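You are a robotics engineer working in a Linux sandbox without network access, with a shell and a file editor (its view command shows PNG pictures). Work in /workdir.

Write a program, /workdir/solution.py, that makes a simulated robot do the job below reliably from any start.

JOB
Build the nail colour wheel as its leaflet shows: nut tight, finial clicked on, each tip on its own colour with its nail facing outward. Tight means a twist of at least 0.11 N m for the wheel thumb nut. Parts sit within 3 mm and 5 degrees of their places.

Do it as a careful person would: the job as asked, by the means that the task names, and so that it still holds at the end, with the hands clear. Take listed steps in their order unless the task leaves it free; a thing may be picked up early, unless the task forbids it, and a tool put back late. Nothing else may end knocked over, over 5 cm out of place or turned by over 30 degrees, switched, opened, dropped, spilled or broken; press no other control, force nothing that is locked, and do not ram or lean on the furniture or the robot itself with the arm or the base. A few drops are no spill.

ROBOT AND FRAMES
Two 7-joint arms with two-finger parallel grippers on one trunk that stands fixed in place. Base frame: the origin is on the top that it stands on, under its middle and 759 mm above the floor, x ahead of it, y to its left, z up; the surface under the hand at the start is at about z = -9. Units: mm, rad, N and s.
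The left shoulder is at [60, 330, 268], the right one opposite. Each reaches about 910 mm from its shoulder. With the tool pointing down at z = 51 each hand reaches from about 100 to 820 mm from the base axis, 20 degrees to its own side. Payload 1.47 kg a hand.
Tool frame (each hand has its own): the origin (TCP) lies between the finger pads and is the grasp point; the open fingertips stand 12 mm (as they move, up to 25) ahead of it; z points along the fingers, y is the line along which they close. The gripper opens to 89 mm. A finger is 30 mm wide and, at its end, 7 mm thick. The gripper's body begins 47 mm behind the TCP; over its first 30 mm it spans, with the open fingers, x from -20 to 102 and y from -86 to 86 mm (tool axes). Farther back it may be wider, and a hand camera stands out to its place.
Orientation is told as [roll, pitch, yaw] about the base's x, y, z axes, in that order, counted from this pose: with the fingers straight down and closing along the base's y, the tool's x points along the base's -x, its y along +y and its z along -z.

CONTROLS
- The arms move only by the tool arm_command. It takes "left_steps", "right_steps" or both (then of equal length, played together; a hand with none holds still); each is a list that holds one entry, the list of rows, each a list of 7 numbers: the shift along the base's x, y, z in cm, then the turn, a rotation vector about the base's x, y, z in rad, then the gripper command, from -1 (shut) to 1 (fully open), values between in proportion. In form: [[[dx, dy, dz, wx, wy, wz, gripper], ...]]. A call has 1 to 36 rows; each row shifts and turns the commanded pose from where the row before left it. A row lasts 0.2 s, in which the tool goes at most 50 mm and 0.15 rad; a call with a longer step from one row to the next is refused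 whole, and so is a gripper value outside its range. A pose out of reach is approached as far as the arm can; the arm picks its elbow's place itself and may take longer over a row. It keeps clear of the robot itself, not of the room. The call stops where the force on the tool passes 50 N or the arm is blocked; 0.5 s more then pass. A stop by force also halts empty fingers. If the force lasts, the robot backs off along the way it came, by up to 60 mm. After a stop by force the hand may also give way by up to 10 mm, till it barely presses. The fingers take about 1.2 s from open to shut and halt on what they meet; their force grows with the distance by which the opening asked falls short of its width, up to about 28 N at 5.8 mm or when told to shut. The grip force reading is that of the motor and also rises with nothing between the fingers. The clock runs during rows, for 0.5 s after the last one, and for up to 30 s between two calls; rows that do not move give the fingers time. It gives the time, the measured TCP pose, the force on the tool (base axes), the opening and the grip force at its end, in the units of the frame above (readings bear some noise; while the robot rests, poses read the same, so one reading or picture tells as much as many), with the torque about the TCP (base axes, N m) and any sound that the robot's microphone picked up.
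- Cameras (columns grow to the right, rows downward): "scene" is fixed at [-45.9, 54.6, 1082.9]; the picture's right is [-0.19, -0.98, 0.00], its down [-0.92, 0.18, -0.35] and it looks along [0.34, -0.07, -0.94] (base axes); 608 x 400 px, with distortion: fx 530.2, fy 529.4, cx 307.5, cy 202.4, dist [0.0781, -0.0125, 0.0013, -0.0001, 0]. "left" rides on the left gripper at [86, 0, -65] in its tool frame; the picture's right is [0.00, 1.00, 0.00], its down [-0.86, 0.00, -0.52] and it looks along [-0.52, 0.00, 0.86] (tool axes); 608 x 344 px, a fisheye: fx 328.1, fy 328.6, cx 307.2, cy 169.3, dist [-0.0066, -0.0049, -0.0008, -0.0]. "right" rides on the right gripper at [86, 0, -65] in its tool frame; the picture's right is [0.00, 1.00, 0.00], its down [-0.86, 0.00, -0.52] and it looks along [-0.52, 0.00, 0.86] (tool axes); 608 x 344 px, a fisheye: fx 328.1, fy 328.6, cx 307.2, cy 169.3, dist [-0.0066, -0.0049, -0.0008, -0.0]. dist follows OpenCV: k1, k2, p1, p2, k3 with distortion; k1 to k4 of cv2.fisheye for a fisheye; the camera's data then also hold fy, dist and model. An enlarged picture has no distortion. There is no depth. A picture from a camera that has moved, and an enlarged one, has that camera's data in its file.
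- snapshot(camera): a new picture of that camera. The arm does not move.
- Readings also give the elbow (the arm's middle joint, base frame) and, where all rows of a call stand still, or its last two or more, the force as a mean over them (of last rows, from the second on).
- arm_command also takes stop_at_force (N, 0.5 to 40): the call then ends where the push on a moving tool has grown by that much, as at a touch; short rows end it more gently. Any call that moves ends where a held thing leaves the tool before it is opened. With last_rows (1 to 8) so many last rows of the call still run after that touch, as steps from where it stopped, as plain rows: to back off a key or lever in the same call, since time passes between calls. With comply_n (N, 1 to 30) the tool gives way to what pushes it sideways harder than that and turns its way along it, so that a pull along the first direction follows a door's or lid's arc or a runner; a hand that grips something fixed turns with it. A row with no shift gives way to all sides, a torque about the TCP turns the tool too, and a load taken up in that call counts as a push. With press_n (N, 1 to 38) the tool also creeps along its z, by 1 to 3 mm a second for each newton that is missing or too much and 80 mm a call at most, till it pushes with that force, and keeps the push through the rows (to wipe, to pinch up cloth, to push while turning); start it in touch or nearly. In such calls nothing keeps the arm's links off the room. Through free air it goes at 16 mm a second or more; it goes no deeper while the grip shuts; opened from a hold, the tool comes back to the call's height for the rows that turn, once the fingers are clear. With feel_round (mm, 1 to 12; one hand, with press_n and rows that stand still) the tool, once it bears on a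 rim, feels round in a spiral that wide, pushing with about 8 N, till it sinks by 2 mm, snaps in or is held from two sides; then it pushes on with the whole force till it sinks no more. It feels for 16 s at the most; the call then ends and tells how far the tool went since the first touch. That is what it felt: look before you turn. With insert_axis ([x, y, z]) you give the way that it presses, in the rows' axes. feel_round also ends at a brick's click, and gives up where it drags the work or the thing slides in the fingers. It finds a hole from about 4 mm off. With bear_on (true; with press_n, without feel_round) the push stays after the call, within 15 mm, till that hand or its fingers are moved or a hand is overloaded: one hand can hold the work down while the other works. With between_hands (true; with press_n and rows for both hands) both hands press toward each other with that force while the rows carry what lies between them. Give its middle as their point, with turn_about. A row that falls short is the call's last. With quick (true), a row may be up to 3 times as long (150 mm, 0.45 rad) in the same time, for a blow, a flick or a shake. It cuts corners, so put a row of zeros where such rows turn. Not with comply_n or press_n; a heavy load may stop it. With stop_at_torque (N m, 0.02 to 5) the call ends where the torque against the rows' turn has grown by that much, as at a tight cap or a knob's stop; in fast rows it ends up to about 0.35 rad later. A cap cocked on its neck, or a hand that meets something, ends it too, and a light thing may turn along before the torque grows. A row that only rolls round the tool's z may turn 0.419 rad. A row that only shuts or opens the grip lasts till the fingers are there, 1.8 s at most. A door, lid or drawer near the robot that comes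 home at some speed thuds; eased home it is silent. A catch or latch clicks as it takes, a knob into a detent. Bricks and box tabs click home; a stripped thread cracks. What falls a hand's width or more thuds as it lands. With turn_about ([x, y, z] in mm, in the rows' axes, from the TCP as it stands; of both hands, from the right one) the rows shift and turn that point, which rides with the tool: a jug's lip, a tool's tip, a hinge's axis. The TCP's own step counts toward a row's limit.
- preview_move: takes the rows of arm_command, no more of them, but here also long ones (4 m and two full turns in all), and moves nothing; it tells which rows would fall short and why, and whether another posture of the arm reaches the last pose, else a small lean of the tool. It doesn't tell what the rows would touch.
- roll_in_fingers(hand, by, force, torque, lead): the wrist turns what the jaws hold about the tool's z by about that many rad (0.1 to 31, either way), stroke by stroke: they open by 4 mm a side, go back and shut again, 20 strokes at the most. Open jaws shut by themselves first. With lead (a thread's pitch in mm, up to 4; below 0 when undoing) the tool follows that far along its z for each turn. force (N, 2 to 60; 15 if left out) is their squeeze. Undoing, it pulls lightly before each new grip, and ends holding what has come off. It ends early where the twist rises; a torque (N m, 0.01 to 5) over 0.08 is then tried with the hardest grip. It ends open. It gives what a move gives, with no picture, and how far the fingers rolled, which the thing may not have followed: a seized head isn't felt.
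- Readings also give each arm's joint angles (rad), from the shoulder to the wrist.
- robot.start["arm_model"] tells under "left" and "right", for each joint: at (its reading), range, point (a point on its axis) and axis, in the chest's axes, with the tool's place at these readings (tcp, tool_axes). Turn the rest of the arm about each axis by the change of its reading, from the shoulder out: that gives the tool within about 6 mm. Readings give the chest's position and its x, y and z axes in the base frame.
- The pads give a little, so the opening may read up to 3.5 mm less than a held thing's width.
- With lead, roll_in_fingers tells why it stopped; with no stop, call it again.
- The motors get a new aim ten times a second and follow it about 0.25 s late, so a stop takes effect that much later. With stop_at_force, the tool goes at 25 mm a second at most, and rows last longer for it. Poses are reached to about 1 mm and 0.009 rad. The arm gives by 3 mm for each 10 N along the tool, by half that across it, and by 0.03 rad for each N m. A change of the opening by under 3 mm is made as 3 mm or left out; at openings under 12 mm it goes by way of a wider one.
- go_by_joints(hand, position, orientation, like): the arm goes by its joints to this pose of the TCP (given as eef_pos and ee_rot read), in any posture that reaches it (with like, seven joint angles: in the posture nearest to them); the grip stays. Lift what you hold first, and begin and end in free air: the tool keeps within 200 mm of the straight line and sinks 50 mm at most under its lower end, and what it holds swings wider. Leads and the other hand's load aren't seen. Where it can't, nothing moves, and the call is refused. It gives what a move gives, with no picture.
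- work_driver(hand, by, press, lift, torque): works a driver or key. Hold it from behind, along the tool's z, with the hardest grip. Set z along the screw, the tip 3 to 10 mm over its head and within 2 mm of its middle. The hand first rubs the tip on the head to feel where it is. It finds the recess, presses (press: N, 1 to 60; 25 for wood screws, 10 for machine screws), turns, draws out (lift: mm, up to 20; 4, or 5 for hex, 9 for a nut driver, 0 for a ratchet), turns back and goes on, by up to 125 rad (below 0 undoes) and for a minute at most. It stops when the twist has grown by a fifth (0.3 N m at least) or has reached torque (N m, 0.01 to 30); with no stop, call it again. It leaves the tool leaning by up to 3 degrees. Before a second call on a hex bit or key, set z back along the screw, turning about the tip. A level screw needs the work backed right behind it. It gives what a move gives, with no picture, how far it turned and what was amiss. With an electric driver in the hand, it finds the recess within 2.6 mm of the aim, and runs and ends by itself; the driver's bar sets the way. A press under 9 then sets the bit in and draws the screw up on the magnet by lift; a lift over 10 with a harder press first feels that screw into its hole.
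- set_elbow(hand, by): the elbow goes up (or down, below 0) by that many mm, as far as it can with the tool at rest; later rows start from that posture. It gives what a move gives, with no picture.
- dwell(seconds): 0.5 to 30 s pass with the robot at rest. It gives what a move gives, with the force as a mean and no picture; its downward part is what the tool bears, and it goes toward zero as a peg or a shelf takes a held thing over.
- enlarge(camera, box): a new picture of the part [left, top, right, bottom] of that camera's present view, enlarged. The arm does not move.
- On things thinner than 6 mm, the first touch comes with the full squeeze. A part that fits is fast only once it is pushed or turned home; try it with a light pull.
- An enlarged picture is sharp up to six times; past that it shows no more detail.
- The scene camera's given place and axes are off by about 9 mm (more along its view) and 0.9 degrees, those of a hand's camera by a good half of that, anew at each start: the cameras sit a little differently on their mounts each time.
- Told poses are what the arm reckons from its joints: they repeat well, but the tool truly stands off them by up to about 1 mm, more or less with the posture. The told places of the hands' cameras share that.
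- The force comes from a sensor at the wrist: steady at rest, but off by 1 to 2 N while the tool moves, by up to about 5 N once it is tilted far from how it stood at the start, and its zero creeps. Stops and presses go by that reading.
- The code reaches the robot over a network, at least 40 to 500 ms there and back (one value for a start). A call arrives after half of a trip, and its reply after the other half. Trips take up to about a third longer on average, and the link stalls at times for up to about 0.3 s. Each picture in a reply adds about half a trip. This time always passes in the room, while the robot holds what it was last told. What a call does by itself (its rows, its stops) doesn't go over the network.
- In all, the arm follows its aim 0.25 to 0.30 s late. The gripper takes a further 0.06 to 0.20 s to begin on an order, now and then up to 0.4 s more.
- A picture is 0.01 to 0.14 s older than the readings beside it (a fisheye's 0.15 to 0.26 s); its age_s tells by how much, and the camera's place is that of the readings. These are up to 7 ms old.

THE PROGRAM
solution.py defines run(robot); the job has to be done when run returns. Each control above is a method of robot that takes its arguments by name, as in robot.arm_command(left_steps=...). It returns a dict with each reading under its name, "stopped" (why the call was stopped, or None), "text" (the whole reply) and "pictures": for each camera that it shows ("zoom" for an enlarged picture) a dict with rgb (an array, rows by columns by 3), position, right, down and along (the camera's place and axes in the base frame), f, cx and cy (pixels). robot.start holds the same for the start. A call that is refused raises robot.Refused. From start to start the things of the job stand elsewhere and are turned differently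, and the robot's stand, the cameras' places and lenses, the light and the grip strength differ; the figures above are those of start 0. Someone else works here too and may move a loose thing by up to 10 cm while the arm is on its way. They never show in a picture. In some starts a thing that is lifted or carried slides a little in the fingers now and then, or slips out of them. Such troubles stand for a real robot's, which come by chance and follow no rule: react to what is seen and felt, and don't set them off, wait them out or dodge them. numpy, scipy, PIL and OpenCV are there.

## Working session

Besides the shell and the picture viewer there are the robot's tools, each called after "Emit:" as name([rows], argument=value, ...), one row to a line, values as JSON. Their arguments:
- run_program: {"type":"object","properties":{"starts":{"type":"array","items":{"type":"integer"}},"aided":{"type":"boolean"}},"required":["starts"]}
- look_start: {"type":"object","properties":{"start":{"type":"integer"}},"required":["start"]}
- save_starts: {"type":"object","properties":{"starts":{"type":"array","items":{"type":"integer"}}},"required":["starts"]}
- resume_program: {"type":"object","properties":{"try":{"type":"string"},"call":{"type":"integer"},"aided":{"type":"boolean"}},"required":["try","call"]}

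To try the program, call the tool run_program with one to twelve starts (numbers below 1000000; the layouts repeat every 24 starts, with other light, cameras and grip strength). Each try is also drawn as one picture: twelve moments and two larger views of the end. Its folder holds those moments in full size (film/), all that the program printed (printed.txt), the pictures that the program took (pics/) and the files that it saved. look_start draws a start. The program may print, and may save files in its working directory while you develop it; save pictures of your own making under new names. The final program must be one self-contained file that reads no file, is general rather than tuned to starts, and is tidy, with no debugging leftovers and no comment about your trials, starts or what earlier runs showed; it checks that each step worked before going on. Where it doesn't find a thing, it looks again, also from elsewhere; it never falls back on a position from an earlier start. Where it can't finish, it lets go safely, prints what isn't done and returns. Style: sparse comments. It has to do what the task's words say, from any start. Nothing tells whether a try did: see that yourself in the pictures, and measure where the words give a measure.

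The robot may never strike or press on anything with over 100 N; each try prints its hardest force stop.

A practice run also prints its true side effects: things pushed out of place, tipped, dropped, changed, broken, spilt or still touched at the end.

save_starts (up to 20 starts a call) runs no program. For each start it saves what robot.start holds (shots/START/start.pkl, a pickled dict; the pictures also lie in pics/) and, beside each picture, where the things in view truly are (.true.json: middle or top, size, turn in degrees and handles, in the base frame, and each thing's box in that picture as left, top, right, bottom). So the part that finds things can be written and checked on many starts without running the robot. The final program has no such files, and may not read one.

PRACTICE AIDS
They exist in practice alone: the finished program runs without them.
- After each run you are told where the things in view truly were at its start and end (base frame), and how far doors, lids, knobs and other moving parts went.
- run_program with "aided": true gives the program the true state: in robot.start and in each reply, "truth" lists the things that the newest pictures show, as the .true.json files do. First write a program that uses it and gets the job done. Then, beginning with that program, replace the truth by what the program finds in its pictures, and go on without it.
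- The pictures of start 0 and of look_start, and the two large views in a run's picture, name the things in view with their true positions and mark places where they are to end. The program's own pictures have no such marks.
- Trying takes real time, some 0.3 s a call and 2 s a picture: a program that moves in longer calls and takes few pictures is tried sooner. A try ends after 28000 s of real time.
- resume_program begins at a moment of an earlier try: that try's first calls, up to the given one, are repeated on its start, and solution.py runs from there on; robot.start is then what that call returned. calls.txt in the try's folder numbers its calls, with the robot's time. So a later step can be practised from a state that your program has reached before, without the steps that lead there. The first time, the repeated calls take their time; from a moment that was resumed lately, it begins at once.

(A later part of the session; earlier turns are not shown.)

```bash
cd /workdir && cat dev/src/40_arm.py dev/src/50_space.py
```

```text
# ---------------------------------------------------------------- the arms

SHOULDER = np.array([60.0, 330.0, 268.0])
UPPER_ARM, FOREARM, WRIST_BACK, WRIST_OFFSET = 297.7, 351.2, 247.0, 76.0
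OPEN = 89.0
POINT_DOWN = frame(axes=np.diag([-1.0, 1.0, -1.0]))
HAND_CAMERA = frame((86, 0, -65), np.column_stack([Y, (-0.8563, 0, -0.5165), (-0.5165, 0, 0.8563)]))
LOOK_DOWN = 0.54
Posture = namedtuple('Posture', 'links strain')


def fingertip(gap):
    """How far the fingertips stand ahead of the TCP."""
    return np.sqrt(55 ** 2 - ((gap - 17) / 2) ** 2) - 29.7


def paired(boxes):
    return np.sort(np.concatenate([boxes, np.multiply(boxes, (1, -1, 1))]), axis=1)


def finger_boxes(gap):
    """Pads, back plates and knuckles, as opposite corners in the tool's frame."""
    y, z = gap / 2, fingertip(gap)
    return paired([[(-16, y, z - 41), (16, y + 7.5, z)], [(-10, y, z - 50), (10, y + 15, z - 9)],
                   [(-11, y, -28), (11, y + 27, -21)], [(-11, y, -35), (11, y + 38, -28)]])


def body_boxes(gap):
    """Links, body and camera, with a few millimetres to spare."""
    return np.array([*paired([[(-13, 10, -80), (13, gap / 2 + 52, -35)]]), [(-30, -56, -160), (42, 56, -45)],
                     [(-60, -22, -125), (0, 22, -80)], [(0, -22, -135), (115, 22, -60)]])


def tool_pose(position, yaw, pitch=0.0, roll=0.0):
    return frame(position) @ turn(Z * yaw) @ turn(Y * pitch) @ turn(X * roll) @ POINT_DOWN


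class Arm:
    """One arm. Its free moves run in polar coordinates about the shoulder:
    (azimuth, radius, height, wrist turn, pitch, roll)."""

    def __init__(self, robot, name):
        self.robot, self.name = robot, name
        self.side = 1 if name == 'left' else -1
        self.shoulder = SHOULDER * (1, self.side, 1)
        self.camera = Camera()
        self.lens = robot.start['pictures'][name]
        self.reply = robot.start
        self.opening = OPEN
        self.aim = self.pose
        self.held = self.hold = None

    def reading(self, name):
        return np.array(self.reply[f'{self.name}_{name}'], float)

    @property
    def pose(self):
        return tool_pose(self.reading('eef_pos'), *self.reading('ee_rot')[::-1])

    @property
    def gap(self):
        return float(self.reading('finger_gap'))

    @property
    def load(self):
        return None if self.held is None else place(self.hold, self.held.shape.cloud)

    @property
    def grasp(self):
        return inverse(self.hold)

    def distance(self, points):
        return norm((points - self.shoulder)[..., :2])

    def polar(self, pose):
        yaw, pitch, roll = Rotation.from_matrix((pose @ POINT_DOWN)[:3, :3]).as_euler('ZYX')
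        offset = pose[:3, 3] - self.shoulder
        azimuth = wrap(bearing(offset) - 0.3 * self.side) + 0.3 * self.side
        return np.array([azimuth, norm(offset[:2]), pose[2, 3], wrap(yaw - azimuth - np.pi), pitch, roll])

    def here(self):
        now = self.polar(self.aim)
        joint = self.side * self.reading('joint angles')[6]
        now[3] = joint + wrap(now[3] - joint)
        return now

    def pose_at(self, polar):
        azimuth, radius, height, wrist, pitch, roll = polar
        spot = self.shoulder[:2] + radius * np.array([np.cos(azimuth), np.sin(azimuth)])
        return tool_pose((*spot, height), azimuth + wrist + np.pi, pitch, roll)

    def posture(self, pose):
        """Hand, wrist and elbow points with the elbow up, and how awkward that is; None out of reach."""
        along = pose[:3, 2]
        knuckle = place(pose, -WRIST_BACK * Z)
        out = offset = unit((knuckle - self.shoulder) * (1, 1, 0))
        for _ in range(2):
            wrist = knuckle - WRIST_OFFSET * unit(offset - (offset @ along) * along)
            span = wrist - self.shoulder
            length = norm(span)
            if not 135 < length < 690 or span @ out < 80:
                return None
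            out = unit(span * (1, 1, 0))
            bend = (UPPER_ARM ** 2 + length ** 2 - FOREARM ** 2) / (2 * UPPER_ARM * length)
            rise = np.arcsin(span[2] / length) + np.arccos(min(bend, 1))
            elbow = self.shoulder + UPPER_ARM * (np.cos(rise) * out + np.sin(rise) * Z)
            slope = np.arctan2((wrist - elbow) @ out, elbow[2] - wrist[2]) - 0.22
            offset = np.sin(slope) * out - np.cos(slope) * Z
        kink = slope - np.arctan2(along @ out, -along[2]) + 0.5 * abs(out[0] * along[1] - out[1] * along[0])
        twist = abs(wrap(bearing(pose[:3, 1]) - bearing(out) + np.pi / 2))
        if length > 622 or kink < 0.2 or twist > 2.85:
            return None
        strain = 2 * ramp(length, 250, 135) + ramp(length, 590, 622) + 2 * ramp(kink, 0.5, 0.2) + 2 * ramp(twist, 1.5, 2.9) ** 2
        return Posture(np.array([place(pose, -170 * Z), knuckle, wrist, elbow]), strain)

    def between(self, waypoints, shift=46.0, angle=0.14):
        """Poses along polar waypoints, no more than one step apart."""
        poses = []
        for a, b in zip(waypoints, waypoints[1:]):
            d = b - a
            size = max(norm(np.array([d[0] * max(a[1], b[1]), d[1], d[2]])) / shift,
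                       (np.hypot(d[0] + d[3], d[4]) + abs(d[5])) / angle)
            if size > 1e-6:
                poses += [self.pose_at(a + d * share) for share in np.linspace(0, 1, int(size) + 2)[1:]]
        return poses

    def steps(self, poses):
        grip = 2 * self.opening / OPEN - 1
        rows = [[float(v) for v in (*(b[:3, 3] - a[:3, 3]) / 10, *rotation_between(a, b), grip)]
                for a, b in zip([self.aim, *poses], poses)]
        return {f'{self.name}_steps': [rows]}

    def play(self, poses, **options):
        """Goes through the poses and comes to rest; returns why that was stopped, or None."""
        poses = poses + [poses[-1] if poses else self.aim] * 2
        for first in range(0, len(poses), 36):
            batch = poses[first:first + 36]
            self.reply = self.robot.arm_command(**self.steps(batch), **options)
            self.track(batch[-1], self.reply['stopped'])
            if self.reply['stopped']:
                return self.reply['stopped']
        return None

    def track(self, aim, stopped):
        """Rows add to a commanded pose that is not told, so it is reckoned from the measured one."""
        on_course = not stopped and is_near(aim, self.pose, 1.8, 0.02)
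        self.aim = blend(aim, self.pose, 0.25 if on_course else 1)

    def control(self, name, **arguments):
        self.reply = getattr(self.robot, name)(hand=self.name, **arguments)
        self.track(self.aim, self.reply['stopped'])
        return self.reply['text']

    def can_follow(self, waypoints):
        poses = self.between(waypoints, 150, 0.5)
        poses = poses[::-(len(poses) // 37 + 1)][::-1]
        try:
            return 'fall short' not in self.robot.preview_move(**self.steps(poses or [self.aim]))['text']
        except self.robot.Refused:
            return False

    def follow(self, waypoints):
        legs = [self.between(ends) for ends in zip(waypoints, waypoints[1:])]
        stopped = self.play([pose for leg in legs for pose in leg + leg[-1:]])
        if stopped or not is_near(self.pose, self.pose_at(waypoints[-1]), 8, 0.06):
            raise Trouble(stopped or 'the arm fell short of its pose')
        posture = self.posture(self.aim)
        if posture and norm(posture.links[-1] - self.reading('elbow')) > 80:
            self.control('set_elbow', by=250)

    def move(self, goal, step=25.0, **options):
        """Goes in a straight line; returns why that was stopped, or None."""
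        shift, rotation = goal[:3, 3] - self.aim[:3, 3], rotation_between(self.aim, goal)
        shares = np.linspace(0, 1, int(max(norm(shift) / step, norm(rotation) / 0.1)) + 2)[1:]
        return self.play([blend(self.aim, goal, share) for share in shares], **options)

    def grip(self, opening):
        self.opening = opening
        self.play([self.aim])

    def picture(self, box, between_fingers=False):
        reply = self.robot.enlarge(camera=self.name, box=[int(v) for v in box])
        boxes = finger_boxes(self.gap)
        if between_fingers:
            boxes[:, 0, 0] = 7
        return View(reply['pictures']['zoom'], self.camera, [place(self.pose, box_corners(b)) for b in boxes])

    def zoom(self, point, radius, between_fingers=False):
        """An enlarged picture of what lies within the radius of a point."""
        q = place(inverse(self.pose @ HAND_CAMERA @ self.camera.correction()), point)
        f, size = self.lens['f'], np.shape(self.lens['rgb'])[1::-1]
        pixel = unit(q[:2]) * np.arctan2(norm(q[:2]), q[2]) * f + (self.lens['cx'], self.lens['cy'])
        half = int(np.clip(f * np.arctan(radius / norm(q)), 51, 150))
        pixel = np.clip(np.round(pixel), half, np.subtract(size, half))
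        return self.picture([*(pixel - half), *(pixel + half)], between_fingers)
# ---------------------------------------------------------------- free space

def tube(a, b, radius, step=15):
    along = unit(np.subtract(b, a, dtype=float))
    side = unit(np.cross(along, X + 0.3 * Y + 0.1 * Z))
    heights = np.linspace(0, norm(np.subtract(b, a)), int(norm(np.subtract(b, a)) / step) + 2)
    rings = lathe([(radius, z) for z in heights], int(7 * radius / step) + 3)
    return place(frame(a, np.column_stack([side, np.cross(along, side), along])), rings.reshape(-1, 3))


# The camera mast with its bracket, and the arms' columns with their plugs.
ROBOT_PIECES = [tube((0, 0, -5), (0, 0, 110), 56), tube((15, 0, 127), (-90, 0, 500), 20),
                grid(np.linspace(-100, 86, 14), np.linspace(-28, 28, 5), [100, 130]),
                *(tube((0, y, 45), (-28, y, 45), 30) for y in (-330, 330)),
                *(tube((60, y, low), (60, y, high), radius) for y in (-330, 330)
                  for low, high, radius in ((0, 20, 62), (20, 200, 52), (200, 330, 80)))]

# Changes of the polar coordinates that count about alike.
STRIDE = np.array([0.3, 50, 50, 0.5, 0.25, 0.1])


def approach(tool):
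    """The way out of a grasp: in the fingers' plane, between straight up and straight back."""
    return unit(unit(Z - tool[2, 1] * tool[:3, 1]) - tool[:3, 2])


class Space:
    """What is in the way: a cloud of points above a ground of known height."""

    def __init__(self, cloud, ground):
        self.cloud, self.ground = cloud, ground
        self.tree = cKDTree(cloud)

    def clearance(self, pose, gap, load=None):
        """The least room round the hand and its load (points in the tool's frame), up to 30 mm."""
        fingers, body = finger_boxes(gap), body_boxes(gap)
        points = place(inverse(pose), self.cloud)
        points = points[(abs(points - (28, 0, -65)) < (118, 130, 125)).all(1)]
        boxes = np.concatenate([fingers, body])[:, :, None]
        room = norm(np.maximum(np.maximum(boxes[:, 0] - points, points - boxes[:, 1]), 0)).min(initial=30)
        corners = place(pose, np.vstack([box_corners(box) for box in body]))
        room = min(room, (corners[:, 2] - self.ground(corners)).min())
        if load is not None:
            room = min(room, self.tree.query(place(pose, load), distance_upper_bound=30)[0].min())
        return room

    def cost(self, arm, pose, gap, load=None, margin=2):
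        """How awkward and how tight a pose is; infinite where the arm cannot take it."""
        posture = arm.posture(pose)
        if posture is None:
            return np.inf
        links = posture.links
        spine = np.concatenate([np.linspace(a, b, n) for a, b, n in zip(links, links[1:], (3, 3, 9))])
        if self.tree.query(spine, distance_upper_bound=80)[0].min() < 58 + margin:
            return np.inf
        room = self.clearance(pose, gap, load)
        return posture.strain + 4 * ramp(room, 14, 2) ** 2 if room >= margin else np.inf

    def allows(self, arm, pose, gap, load=None, margin=12):
        return self.cost(arm, pose, gap, load, margin) < np.inf

    def aloft(self, arm, pose, gap, load):
        """Whether the hand may travel through this pose."""
        low = place(pose, np.vstack([box_corners(finger_boxes(gap)[0])] + ([] if load is None else [load])))
        return (low[:, 2] - self.ground(low)).min() > 10 and self.allows(arm, pose, gap, load)

    def hover(self, arm, pose, gap, load, rise=60):
        """The pose from which the hand comes in to the given one, or None."""
        for distance in range(10, 150, 10):
            above = frame(approach(pose) * distance) @ pose
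            if not self.allows(arm, above, gap, None, 1):
                break
            if distance >= rise and self.aloft(arm, frame(approach(pose) * -3) @ above, gap, load):
                return above
        return None

    def is_clear(self, arm, way, gap, load):
        poses = [arm.pose_at(way[0]), *arm.between(way, 30, 0.2)]
        return all(abs(polar[3]) < 2.9 for polar in way) and all(self.aloft(arm, p, gap, load) for p in poses[::-1])

    def route(self, arm, start, goal, gap, load=None, patient=False):
        """The lowest clear way between two polar poses, as waypoints."""
        def raised(polar, height):
            return np.array([*polar[:2], max(polar[2], height), *polar[3:]])

        def tucked(polar, height):
            azimuth, radius, height, wrist = raised(polar, height)[:4]
            return np.array([azimuth, np.clip(radius, 300, min(620, 760 - 0.75 * height)), height, wrist, 0, 0])

        floor = max(start[2], goal[2])
        heights = [-1e3, *(floor + rise for rise in (0, 15, 35, 60, 90, 130, 190, 260, 340) if floor + rise < 440)]
        for height, (climb, tuck) in itertools.product(heights, ((500, False), (500, True), (40, True), (0, True))):
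            first, last = (raised(end, min(height, end[2] + climb)) for end in (start, goal))
            way = [first, *(tucked(end, height) for end in (start, goal) if tuck), last]
            upright = arm.between([start, first], 20) + arm.between([goal, last], 20)
            if self.is_clear(arm, way, gap, load) and all(self.allows(arm, pose, gap, load, 1) for pose in upright):
                return [start, *way, goal]
        return self.winding_route(arm, start, goal, gap, load) if patient else None

    def winding_route(self, arm, start, goal, gap, load):
        """Grows clear ways from both ends until two of them meet."""
        random, trees = np.random.default_rng(0), ([[start]], [[goal]])
        for side in (0, 1) * 400:
            way = trees[side][int(len(trees[side]) * random.random() ** 0.5)]
            end = way[-1] + STRIDE * random.normal(size=6)
            if end[2] < 440 and self.is_clear(arm, [way[-1], end], gap, load):
                trees[side].append([*way, end])
                other = min(trees[1 - side], key=lambda w: norm((w[-1] - end) / STRIDE))
                if self.is_clear(arm, [end, other[-1]], gap, load):
                    return [*way, end, *other[::-1]][::1 - 2 * side]
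        return None
```

```bash
cd /workdir && cat dev/src/60_eyes.py dev/src/70_plan.py
```

```text
# ---------------------------------------------------------------- finding things

GOOD_FIT = 0.38


class Scene:
    """What is known about the table, and the looking that keeps it up to date."""

    def __init__(self, robot):
        self.arms = [Arm(robot, 'left'), Arm(robot, 'right')]
        self.active = None
        self.parts = {}
        self.stack = []
        self.table = 0.0
        self.board = self.leaflet = None
        self.clutter = np.zeros((0, 3))
        self.lost_at = None

    def missing(self):
        return [name for name in LEAFLET_ORDER if name not in self.parts]

    def loose(self):
        return [part for part in self.parts.values() if part not in self.stack]

    def on_board(self, points, margin=0.0):
        return (abs(place(inverse(self.board), points)[..., :2]) < BOARD[:2] - margin).all(-1)

    def ground(self, points):
        plates = (abs(points[..., 0] - 55) < 88) & (abs(abs(points[..., 1]) - 338) < 70)
        return np.maximum(self.table + BOARD[2] * self.on_board(points, -2), np.where(plates, 0, self.table))

    def space(self, without=()):
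        gone = [*without, *(arm.held for arm in self.arms)]
        clouds = [part.cloud for part in (self.leaflet, *self.parts.values()) if part not in gone]
        return Space(np.vstack([*ROBOT_PIECES, self.clutter, *clouds]), self.ground)

    def rest_pose(self, arm):
        return np.array([1.4 * arm.side, 430, 370, -arm.side * np.pi / 2, LOOK_DOWN, 0])

    def use(self, arm):
        """Only one arm at a time leaves its rest."""
        if self.active not in (None, arm):
            self.travel(self.active, self.active.pose_at(self.rest_pose(self.active)))
        self.active = arm

    def handiest(self, point):
        return min(self.arms, key=lambda arm: abs(arm.polar(frame(point))[1] - 420) - 120 * (arm is self.active))

    def travel(self, arm, pose, patient=True):
        way = self.space().route(arm, arm.here(), arm.polar(pose), max(arm.gap, arm.opening), arm.load, patient)
        if way is None or not arm.can_follow(way):
            raise NoWay('no clear way for the arm')
        arm.follow(way)

    def sweep(self):
        """Pictures of the whole table from both hands, high above everything."""
        for arm in self.arms:
            start = arm.here()
            arm.follow([start, np.array([*start[:2], 370, *start[3:]])])
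        for arm in sorted(self.arms, key=lambda a: -a.side * a.here()[0]):
            arm.opening = OPEN
            arm.follow([arm.here(), self.rest_pose(arm)])
        self.active, views = None, []
        inward = [(azimuth, 430, 360, -90, LOOK_DOWN) for azimuth in range(80, -71, -25)]
        outward = [(-50, 480, 470, -20, 0.2), (-25, 380, 480, 70, LOOK_DOWN), (10, 420, 380, 90, LOOK_DOWN),
                   (45, 450, 480, 60, 0.2)]
        for arm in self.arms:
            for azimuth, radius, height, wrist, pitch in inward + outward:
                azimuth, wrist = np.radians([azimuth, wrist]) * arm.side
                arm.follow([arm.here(), np.array([azimuth, radius, height, wrist, pitch, 0])])
                views += [arm.picture((left, 0, left + 275, 275)) for left in (45, 292)]
            arm.follow([arm.here(), self.rest_pose(arm)])
        return views

    def look(self, arm, point, radius, count):
        """Pictures of a point from different sides."""
        self.use(arm)
        space, load, views, options = self.space(), arm.load, [], []
        gap = OPEN if load is None else arm.gap
        blockers = space.cloud[(norm(space.cloud - point) > radius * 0.7) & (norm(space.cloud - point) < 350)][::2]
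        azimuth = arm.polar(frame(point))[0]
        asides = (-0.5, 0, 0.5) if load is None or arm.held.kind in SMALL else (-0.95, 0.95)
        for wrist, pitch, aside, distance in itertools.product(
                np.linspace(-2.6, 2.6, 11), (0, LOOK_DOWN) if load is None else (0,), asides, (210, 290, 400)):
            eye = tool_pose(point, azimuth + wrist + np.pi, pitch) @ HAND_CAMERA
            sight = eye[:3, :3] @ unit(np.array([aside, -0.15, 1]))
            eye[:3, 3] = point - sight * max(distance, distance + 2 * radius - 140)
            pose = eye @ inverse(HAND_CAMERA)
            posture = arm.posture(pose)
            if posture:
                hidden = (segment_distance(blockers, point, eye[:3, 3]) < 17).any()
                cost = distance / 150 + 5 * abs(np.arccos(-sight[2]) - 0.55) + 4 * hidden + posture.strain
                options.append((pose, arm.polar(pose), sight, cost))
        while options and len(views) < count:
            here, sights = arm.here(), [unit(point - view.eye) for view in views]
            options.sort(key=lambda o: o[3] + norm((o[1] - here) * (1.5, 0.004, 0.004, 0.5, 1, 1))
                         + sum(12 * max(0.85 - norm(o[2] - sight), 0) for sight in sights))
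            pose = options.pop(0)[0]
            with contextlib.suppress(NoWay):
                if space.aloft(arm, pose, gap, load):
                    self.travel(arm, pose, patient=False)
                    if load is None and arm.opening < OPEN:
                        arm.grip(OPEN)
                    views.append(arm.zoom(point, radius))
        return views

    def survey(self):
        """Finds the table, the board, the leaflet and the parts."""
        views = self.sweep()
        points = calibrate_on_scene(views, [arm.camera for arm in self.arms])
        heights = points[abs(points[:, 2]) < 30, 2]
        level = max(heights[::5], key=lambda z: (abs(heights - z) < 1.5).sum())
        self.table = float(np.median(heights[abs(heights - level) < 3]))
        height = self.table + BOARD[2]
        views = [view.without(ROBOT_PIECES) for view in views]
        top = top_view(views, height)
        for kind in ('wheel', 'foot'):
            fit = large_fit(kind, views, (350, 0, height) + SHAPES[kind].middle, (650, 1150, 0), [top])
            self.parts[kind] = Part(kind, fit.pose)
        spots = block(self.parts['foot'].pose[:3, 3] * (1, 1, 0) + height * Z, (200, 200, 0), 8)
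        pose = search(SHAPES['board'], [top], spins(120, np.pi), spots, 8, cues=80)[0].pose
        self.board = refine(SHAPES['board'], pose, views, 5, (20, 20, 0.5, 1e-4, 1e-4, 0.1)).pose
        self.find_leaflet(views)
        self.find_clutter(points, top)
        self.hunt(views, self.board, (560, 300))

    def find_leaflet(self, views):
        shape, fits = SHAPES['leaflet'], []
        for side in (self.board, self.board @ turn(Z * np.pi)):
            spots = place(side, block((0, 170, -BOARD[2]) + shape.middle, (180, 90, 0), 9))
            near = [view for view in views if view.shows(place(side, shape.cloud + 170 * Y)).mean() > 0.1]
            if near:
                rough = search(shape, near, spins(17, 1.0, side), spots, 2.5, keep=4, cues=100, slack=5)
                fits += [refine(shape, fit.pose, near, 5, (20, 20, 1, 1e-4, 1e-4, 0.1)) for fit in rough]
        self.leaflet = Part('leaflet', best(fits).pose)

    def find_clutter(self, points, top):
        """Things beside the board that are tall, or wide and coloured."""
        tall = points[points[:, 2] > self.table + 65]
        tall = tall[cKDTree(tall).query_ball_point(tall, 20, return_length=True) >= 8]
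        wide = block((350, 0, self.table + 30), (690, 1190, 0), 12)
        wide = wide[sample(widely_coloured(top, 2.0), top.project(wide)) > 0]
        found = np.vstack([tall, wide])
        known = self.space().tree.query(found)[0] < 45
        self.clutter = found[~known & ~self.on_board(found)]

    def candidates(self, views, centre, reach):
        """Places where something small and not yet known stands out in all the pictures, the likeliest first."""
        x, y = (np.arange(-r, r, 4) for r in reach)
        heights = self.table + np.arange(8, 50, 8)
        points = place(centre, grid(x, y, [0]))[:, None] * (1, 1, 0) + heights[:, None] * Z
        points = points.reshape(len(x), -1, 3)
        total, count = np.zeros(points.shape[:2]), np.zeros(points.shape[:2])
        known = [solid for part in (self.leaflet, *self.parts.values()) for solid in part.solids()]
        views = [view.without(known) for view in views]
        for view in views:
            view = view.reduced((view.eye[2] - self.table) / view.f / 1.5)
            pixels, change = view.project(points), standing_out(view, self.table)
            shown = sample(cv2.erode(view.open, disc(5)), pixels)
            total += np.sqrt(sample(change, pixels)) * shown
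            count += shown
        scores = (total / (count + 0.7)).reshape(len(x), len(y), -1).max(2)
        points = points[:, ::len(heights)] * (1, 1, 0) + (self.table + 22) * Z
        scores *= (self.ground(points) != 0) & (norm(points[..., :2]) > 60)
        peaks = (scores == ndimage.maximum_filter(scores, footprint=disc(7))) & (scores > 0.35)
        found = []
        for point in points[peaks][np.argsort(-scores[peaks])[:60]]:
            near = sorted((view for view in views if view.shows(point)), key=lambda view: norm(view.eye - point))[:4]
            for kind in likely_kinds(near, point) if near else ():
                score, pose = rough_fit(kind, near, point)
                found.append((score * min(1, 0.7 * len(near)), place(pose, SHAPES[kind].middle)))
        found = [point for score, point in sorted(found, key=lambda pair: -pair[0]) if score > 0.05]
        return [point for k, point in enumerate(found) if all(norm(point - other) > 16 for other in found[:k])]

    def hunt(self, views, centre, reach):
        """Looks closely at whatever might be a missing part."""
        for kind in {'wheel', 'foot'} & set(self.missing()):
            point = centre[:3, 3] * (1, 1, 0) + (self.table + BOARD[2]) * Z + SHAPES[kind].middle
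            point = place(large_fit(kind, views, point, (*reach, 0)).pose, SHAPES[kind].middle)
            self.examine(self.handiest(point), point, kind)
        if not self.missing():
            return
        points, count = self.candidates(views, centre, reach), len(self.missing())
        points[:count] = sorted(points[:count], key=lambda point: point[1])
        for point in points[:count + 3]:
            if self.missing() and self.space().tree.query(point)[0] > 9:
                self.examine(self.handiest(point), point)

    def seek(self):
        """Looks for the missing parts: round where one was lost, then all along the board."""
        near, self.lost_at = self.lost_at, None
        spots = [place(self.board, (x, y, 0)) for y in (-110, 110) for x in np.linspace(-450, 450, 5)]
        if near is not None:
            spots = [near * (1, 1, 0), *sorted(spots, key=lambda spot: norm(spot - near))]
        for spot in spots:
            views = self.look(self.handiest(spot), spot, 180, 3) if self.missing() else []
            if views:
                self.hunt(views, frame(spot), (170, 170))

    def unhidden(self, views, point, but=()):
        """The pictures without the parts that stand in front of a point."""
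        others = [part for part in self.parts.values() if part not in but and norm(part.middle - point) > 16]
        return [view.without([solid for part in others for solid in part.solids() if part.kind in SMALL
                              and norm(part.middle - view.eye) < norm(point - view.eye)]) for view in views]

    def examine(self, arm, point, kind=None, count=3):
        """Looks closely at a place; returns the part that is there, or None."""
        views = self.look(arm, point, SHAPES[kind or 'tip'].radius + 16, count)
        views = self.unhidden(views, point)
        if len(views) < 2:
            return None
        if kind in ('foot', 'wheel'):
            fits = {kind: large_fit(kind, views, point, (25, 25, 5))}
        else:
            fits = {kind: close_fit(kind, views, point, 12) for kind in ([kind] if kind else likely_kinds(views, point))}
        kind = max(fits, key=lambda k: fits[k].score, default=None)
        if kind is None or fits[kind].score < GOOD_FIT:
            return None
        name = self.shade_of(fits[kind].pose, views) if kind == 'tip' else kind
        part = self.parts.setdefault(name, Part(name, None))
        part.pose = fits[kind].pose
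        return part

    def shade_of(self, pose, views):
        """A tip's colour; one that is known to be elsewhere needs clearer evidence."""
        misfits = shade_misfits(pose, views)
        for part in self.parts.values():
            if part.kind == 'tip' and norm(part.pose[:3, 3] - pose[:3, 3]) > 15:
                misfits[part.name] += np.inf if part in self.stack else 0.5
        return min(misfits, key=misfits.get)

    def lose(self, part, near):
        del self.parts[part.name]
        self.lost_at = near

    def locate(self, arm, part):
        """Measures a part afresh."""
        if not any(self.examine(arm, part.middle, part.kind, count) is part for count in (3, 5)):
            self.lose(part, part.middle)
            raise Trouble(f'the {part.kind} is no longer in its place')
# ---------------------------------------------------------------- choosing grasps and places

# A part's width, the height at which it is taken, the heights between which the pads bite,
# and the height that the pads must stay above when it is to stand.
Grip = namedtuple('Grip', 'width height low high floor')
GRIPS = {'foot': Grip(8, 59, 52, 66, 18), 'collar': Grip(24, 24, 3, 29, 1), 'wheel': Grip(32, 14.5, 8, 21, 7),
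         'nut': Grip(25.3, 10, 5.5, 14.5, 0), 'finial': Grip(25.2, 19, 19.5, 21.5, 1),
         'tip': Grip(18, 14.5, 4, 17.5, 0)}
SPARE = 10.0
# What carries each part on the post, at what height, and how much higher it sits until it is made fast.
SEATS = {'collar': ('foot', 16, 0), 'wheel': ('foot', 46, 0), 'nut': ('wheel', 22, 7), 'finial': ('wheel', 38, 2)}
# How high a part is held over its seat for aiming, and over any other place.
AIMING_RISE = {'collar': 100, 'wheel': 70, 'nut': 50, 'finial': 50, 'tip': 60}
CARRYING_RISE = 30
EASY_REACH = 440
Move = namedtuple('Move', 'cost grasp goal')


@functools.lru_cache
def pad_ends(width):
    outline = [(0, 0), (12, 0), (14.8, 1.2), (16, 4), (16, 12)]
    return np.vstack([grid([-x, x], np.outer([-1, 1], [gap / 2, gap / 2 + 7.5]).ravel(), [fingertip(gap) - back])
                      for x, back in outline for gap in (width, width + SPARE)])


def is_endwise(grasp):
    """A grasp is the tool's pose in the part's frame."""
    return abs(grasp[2, 1]) > 0.7


def span(part, grasp):
    return 2 * part.shape.middle[2] if is_endwise(grasp) else GRIPS[part.kind].width


def bite(part, grasp):
    """How far the pads reach over the part."""
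    grip = GRIPS[part.kind]
    x, _, z = place(inverse(grasp), np.outer(np.linspace(grip.low, grip.high, 7), Z)).T
    flat_ends = is_endwise(grasp) and part.kind != 'tip'
    return np.minimum(16 - abs(x), fingertip(span(part, grasp)) - z).max() + 3 * flat_ends


def lean_of(tool):
    return np.pi - tilt_of(tool)


def lean_cost(lean):
    return 3 * abs(lean) + lean ** 2


def side_grasps(part, degrees, to_stand=True):
    """For each of these angles to the part's axis, the grasps from all round it."""
    grip, families = GRIPS[part.kind], []
    for angle in np.radians(degrees):
        height = grip.height if abs(angle) < 0.4 else (grip.low + grip.high) / 2
        grasp = frame(height * Z) @ turn(Y * angle) @ POINT_DOWN @ frame((7 - fingertip(grip.width)) * Z)
        grasp[2, 3] += to_stand * max(0, grip.floor - place(grasp, pad_ends(grip.width))[:, 2].min())
        families.append([turn(Z * (spin + bearing(part.pose[2]))) @ grasp for spin in around(48)])
    return families


def end_grasps(part):
    """Grasps on the two ends of a lying part."""
    depth = 7 - fingertip(2 * part.shape.middle[2])
    return [[frame(part.shape.middle) @ turn(Z * (spin + bearing(part.pose[2]))) @ turn(Y * np.pi / 2)
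             @ POINT_DOWN @ turn(Z * twist) @ frame((shift, 0, depth))
             for spin in np.linspace(-1, 1, 11) for shift in (-10, -5, 0, 5, 10)] for twist in (-np.pi / 2, np.pi / 2)]


def cheapest(moves):
    return sorted((move for move in moves if move.cost < np.inf), key=lambda move: move.cost)


class Planner(Scene):
    def __init__(self, robot):
        super().__init__(robot)
        self.builder = self.site = None
        self.tried = []
        self.stubborn = set()

    def seat(self, part):
        """Where a part belongs on what has been built so far."""
        if part.kind == 'tip':
            spin = around(10)[list(SHADES).index(part.name)]
            return self.parts['wheel'].pose @ turn(Z * spin) @ frame((PEG_RING, 0, PLATE))
        carrier, height, _ = SEATS[part.kind]
        return self.parts[carrier].pose @ frame(height * Z)

    def rated(self, arm, part, grasp, space, patient):
        """The grasp, drawn back till the pads are off the ground, with its cost."""
        tool, width = part.pose @ grasp, span(part, grasp)
        if lean_of(tool) > 1.2:
            return Move(np.inf, grasp, None)
        pads, up = place(tool, pad_ends(width)), Z - tool[2, 1] * tool[:3, 1]
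        tool[:3, 3] += up / up[2] * max(0, (self.ground(pads) - pads[:, 2]).max() + 1.2)
        grasp = inverse(part.pose) @ tool
        depth = bite(part, grasp)
        cost = space.cost(arm, tool, width + SPARE) if depth > (2 if patient else 3.5) else np.inf
        repeats = sum(is_near(tool, other, 10, 0.3) for other in self.tried)
        return Move(cost + lean_cost(lean_of(tool)) + 4 * ramp(depth, 6, 2) + 3 * repeats, grasp, None)

    def moves(self, arm, part, families, keep, goals, patient=False):
        """The best grasps of each family with their best goals; `goals` gives a grasp's goals and their costs."""
        space, found = self.space([part]), []
        for family in families:
            for cost, grasp, _ in cheapest(self.rated(arm, part, g, space, patient) for g in family)[:keep]:
                gap = span(part, grasp) + SPARE
                found += cheapest(Move(cost + extra + space.cost(arm, goal @ grasp, gap), grasp, goal)
                                  for goal, extra in goals(grasp))[:2]
        return cheapest(found)

    def mounting_moves(self, arm, part, patient):
        if tilt_of(part.pose) > 0.3:
            return []
        goals = [(self.seat(part) @ turn(Z * spin), 0) for spin in around(1 if part.kind == 'tip' else 16)]
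        return self.moves(arm, part, side_grasps(part, (0, -10, 10, -20, 20)), 48 if part.kind == 'tip' else 5,
                          lambda grasp: goals, patient)

    def standing_moves(self, arm, part, patient):
        degrees = np.arange(-67.5, 68, 7.5) if part.kind in SMALL else np.arange(-30, 31, 10)
        goals = functools.partial(self.parked, part, self.free_spots(arm, part), False)
        return self.moves(arm, part, side_grasps(part, degrees), 2, goals, patient)

    def lying_moves(self, arm, part, patient):
        """Moves that lay a part down where it is easier to take."""
        if part.kind not in SMALL or tilt_of(part.pose) < 0.6:
            return []
        families = side_grasps(part, np.arange(-180, 180, 15), to_stand=False)
        if part.kind != 'tip' or patient:
            families += end_grasps(part)
        goals = functools.partial(self.parked, part, self.free_spots(arm, part), True)
        return self.moves(arm, part, families, 2, goals, patient)

    def parked(self, part, spots, lying, grasp):
        """Poses, with their costs, in which a part so grasped can be set on the spots."""
        rest = 1.38 if part.kind == 'finial' else np.pi / 2
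        for tilt in (-rest, rest) if lying else (0,):
            up = place(turn((X if is_endwise(grasp) else Y) * tilt), grasp[2, :3])
            for yaw in around(12) if up[2] < -np.cos(1.2) else ():
                tool = tool_pose((0, 0, 0), yaw, np.arcsin(up[0]), np.arctan2(up[1], -up[2]))
                pose = tool @ inverse(grasp)
                lowest = np.vstack([place(pose, part.shape.cloud), place(tool, pad_ends(span(part, grasp)))])[:, 2].min()
                origin = np.array([*place(pose, part.shape.middle)[:2], lowest])
                for spot, cost in spots:
                    inward = pose[:3, 2] @ unit((self.builder.shoulder - spot) * (1, 1, 0))
                    yield frame(spot - origin) @ pose, cost + lean_cost(lean_of(tool)) + 3 * ramp(inward, -0.3, 1)

    def level_spots(self, radius):
        """Places on or beside the board where a disc of this radius lies flat."""
        spots = place(self.board, block((0, 0, 0), BOARD * (1, 1, 0) + (0, 80, 0), 10))
        heights = self.ground(spots[:, None] + lathe([(radius, 0)], 16)[0])
        spots[:, 2] = heights[:, 0]
        return spots[(np.ptp(heights, axis=1) == 0) & (heights[:, 0] != 0)]

    def in_the_way(self, points, site, radius, is_wheel=False):
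        """Whether things of this radius lie where the foot has yet to pass or the wheel will stand over them."""
        start = self.parts['foot'].middle if 'foot' in self.parts else site
        passed = segment_distance(points[:, :2], start[:2] + 0.01, site[:2]) < 68 + radius
        return passed | (norm((points - site)[:, :2]) < (0 if is_wheel else 108 + radius))

    def crowd(self, site):
        return [part for part in self.loose()
                if part.kind != 'foot' and self.in_the_way(part.cloud, site, 0, part.kind == 'wheel').any()]

    def free_spots(self, arm, part, count=8):
        """Roomy places within reach of this arm and the building arm, with their costs."""
        radius = part.shape.radius
        spots = self.level_spots(radius + 4)
        others = self.space([part]).cloud
        room = cKDTree(others[others[:, 2] < 140, :2]).query(spots[:, :2])[0] - radius
        own, builders = (abs(a.distance(spots) - EASY_REACH) for a in (arm, self.builder))
        costs = (norm(spots - part.middle) / 300 + 3 * ramp(room, 70, 15) + 1.5 * ~self.on_board(spots)
                 + 2 * ramp(builders, 100, 230) + 2 * ramp(own, 100, 300))
        usable = ((room > 15) & (builders < 240) & (own < 360) & (norm(spots - part.middle) > 40)
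                  & ~self.in_the_way(spots, self.site, radius + 8, part.kind == 'wheel'))
        chosen = []
        for k in sorted(np.flatnonzero(usable), key=costs.__getitem__):
            if len(chosen) < count and all(norm(spots[k] - spot) > 50 for spot, _ in chosen):
                chosen.append((spots[k], costs[k]))
        return chosen

    def can_build(self, arm, site, space):
        """Whether the arm can turn the nut and reach every peg of a wheel built here."""
        nut = [arm.pose_at([*arm.polar(frame(site + 95 * Z))[:3], wrist, 0, 0]) for wrist in np.linspace(-2.7, 2.7, 9)]
        pegs = [[tool_pose(site + place(turn(Z * spin), (PEG_RING, 0, 84)), spin + side) for side in (-1.57, 1.57)]
                for spin in around(10)]
        return (abs(arm.distance(site) - EASY_REACH) < 165 and all(space.allows(arm, pose, 40) for pose in nut)
                and all(any(space.allows(arm, pose, 28) for pose in poses) for poses in pegs))

    def choose_site(self):
        """Where to build, and with which arm: where the foot stands if that will do, else close by."""
        foot, space = self.parts['foot'], self.space(self.parts.values())
        here, spots = foot.pose[:3, 3], self.level_spots(62)

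        def effort(spot):
            awkward = min(abs(arm.distance(spot) - EASY_REACH) for arm in self.arms)
            clearing = [2000 if part.name in self.stubborn else 400 if part.kind == 'wheel' else 70
                        for part in self.crowd(spot)]
            return norm(spot - here) + sum(clearing) + 2 * max(0, awkward - 130)

        sites = sorted(spots[self.on_board(spots) & (space.tree.query(spots + 40 * Z)[0] > 95)], key=effort)
        is_level = tilt_of(foot.pose) < 0.035 and np.ptp(self.ground(here + lathe([(40, 0)])[0])) == 0
        if is_level and effort(here) < 2000:
            sites.insert(0, here)
        for site in sites:
            for arm in sorted(self.arms, key=lambda a: abs(a.distance(site) - EASY_REACH)):
                if self.can_build(arm, site, space):
                    self.builder, self.site = arm, site
                    return
        raise Trouble('there is no place to build within reach')

    def is_workable(self, arm, part, move, rise=CARRYING_RISE, patient=False):
        """Whether the whole carry has a clear way that the arm can follow."""
        space, gap = self.space([part]), span(part, move.grasp) + SPARE
        load = place(inverse(move.grasp), part.shape.cloud)
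        start, end = part.pose @ move.grasp, move.goal @ move.grasp
        hovers = [space.hover(arm, start, gap, None), space.hover(arm, start, gap, load, CARRYING_RISE),
                  space.hover(arm, end, gap, load, rise)]
        if any(pose is None for pose in hovers):
            return False
        before, after, over = map(arm.polar, hovers)
        coming = self.space().route(arm, arm.here(), before, gap, None, patient)
        going = coming and space.route(arm, after, over, gap, load, patient)
        return bool(going) and arm.can_follow([*coming, arm.polar(start), *going, arm.polar(end)])
```

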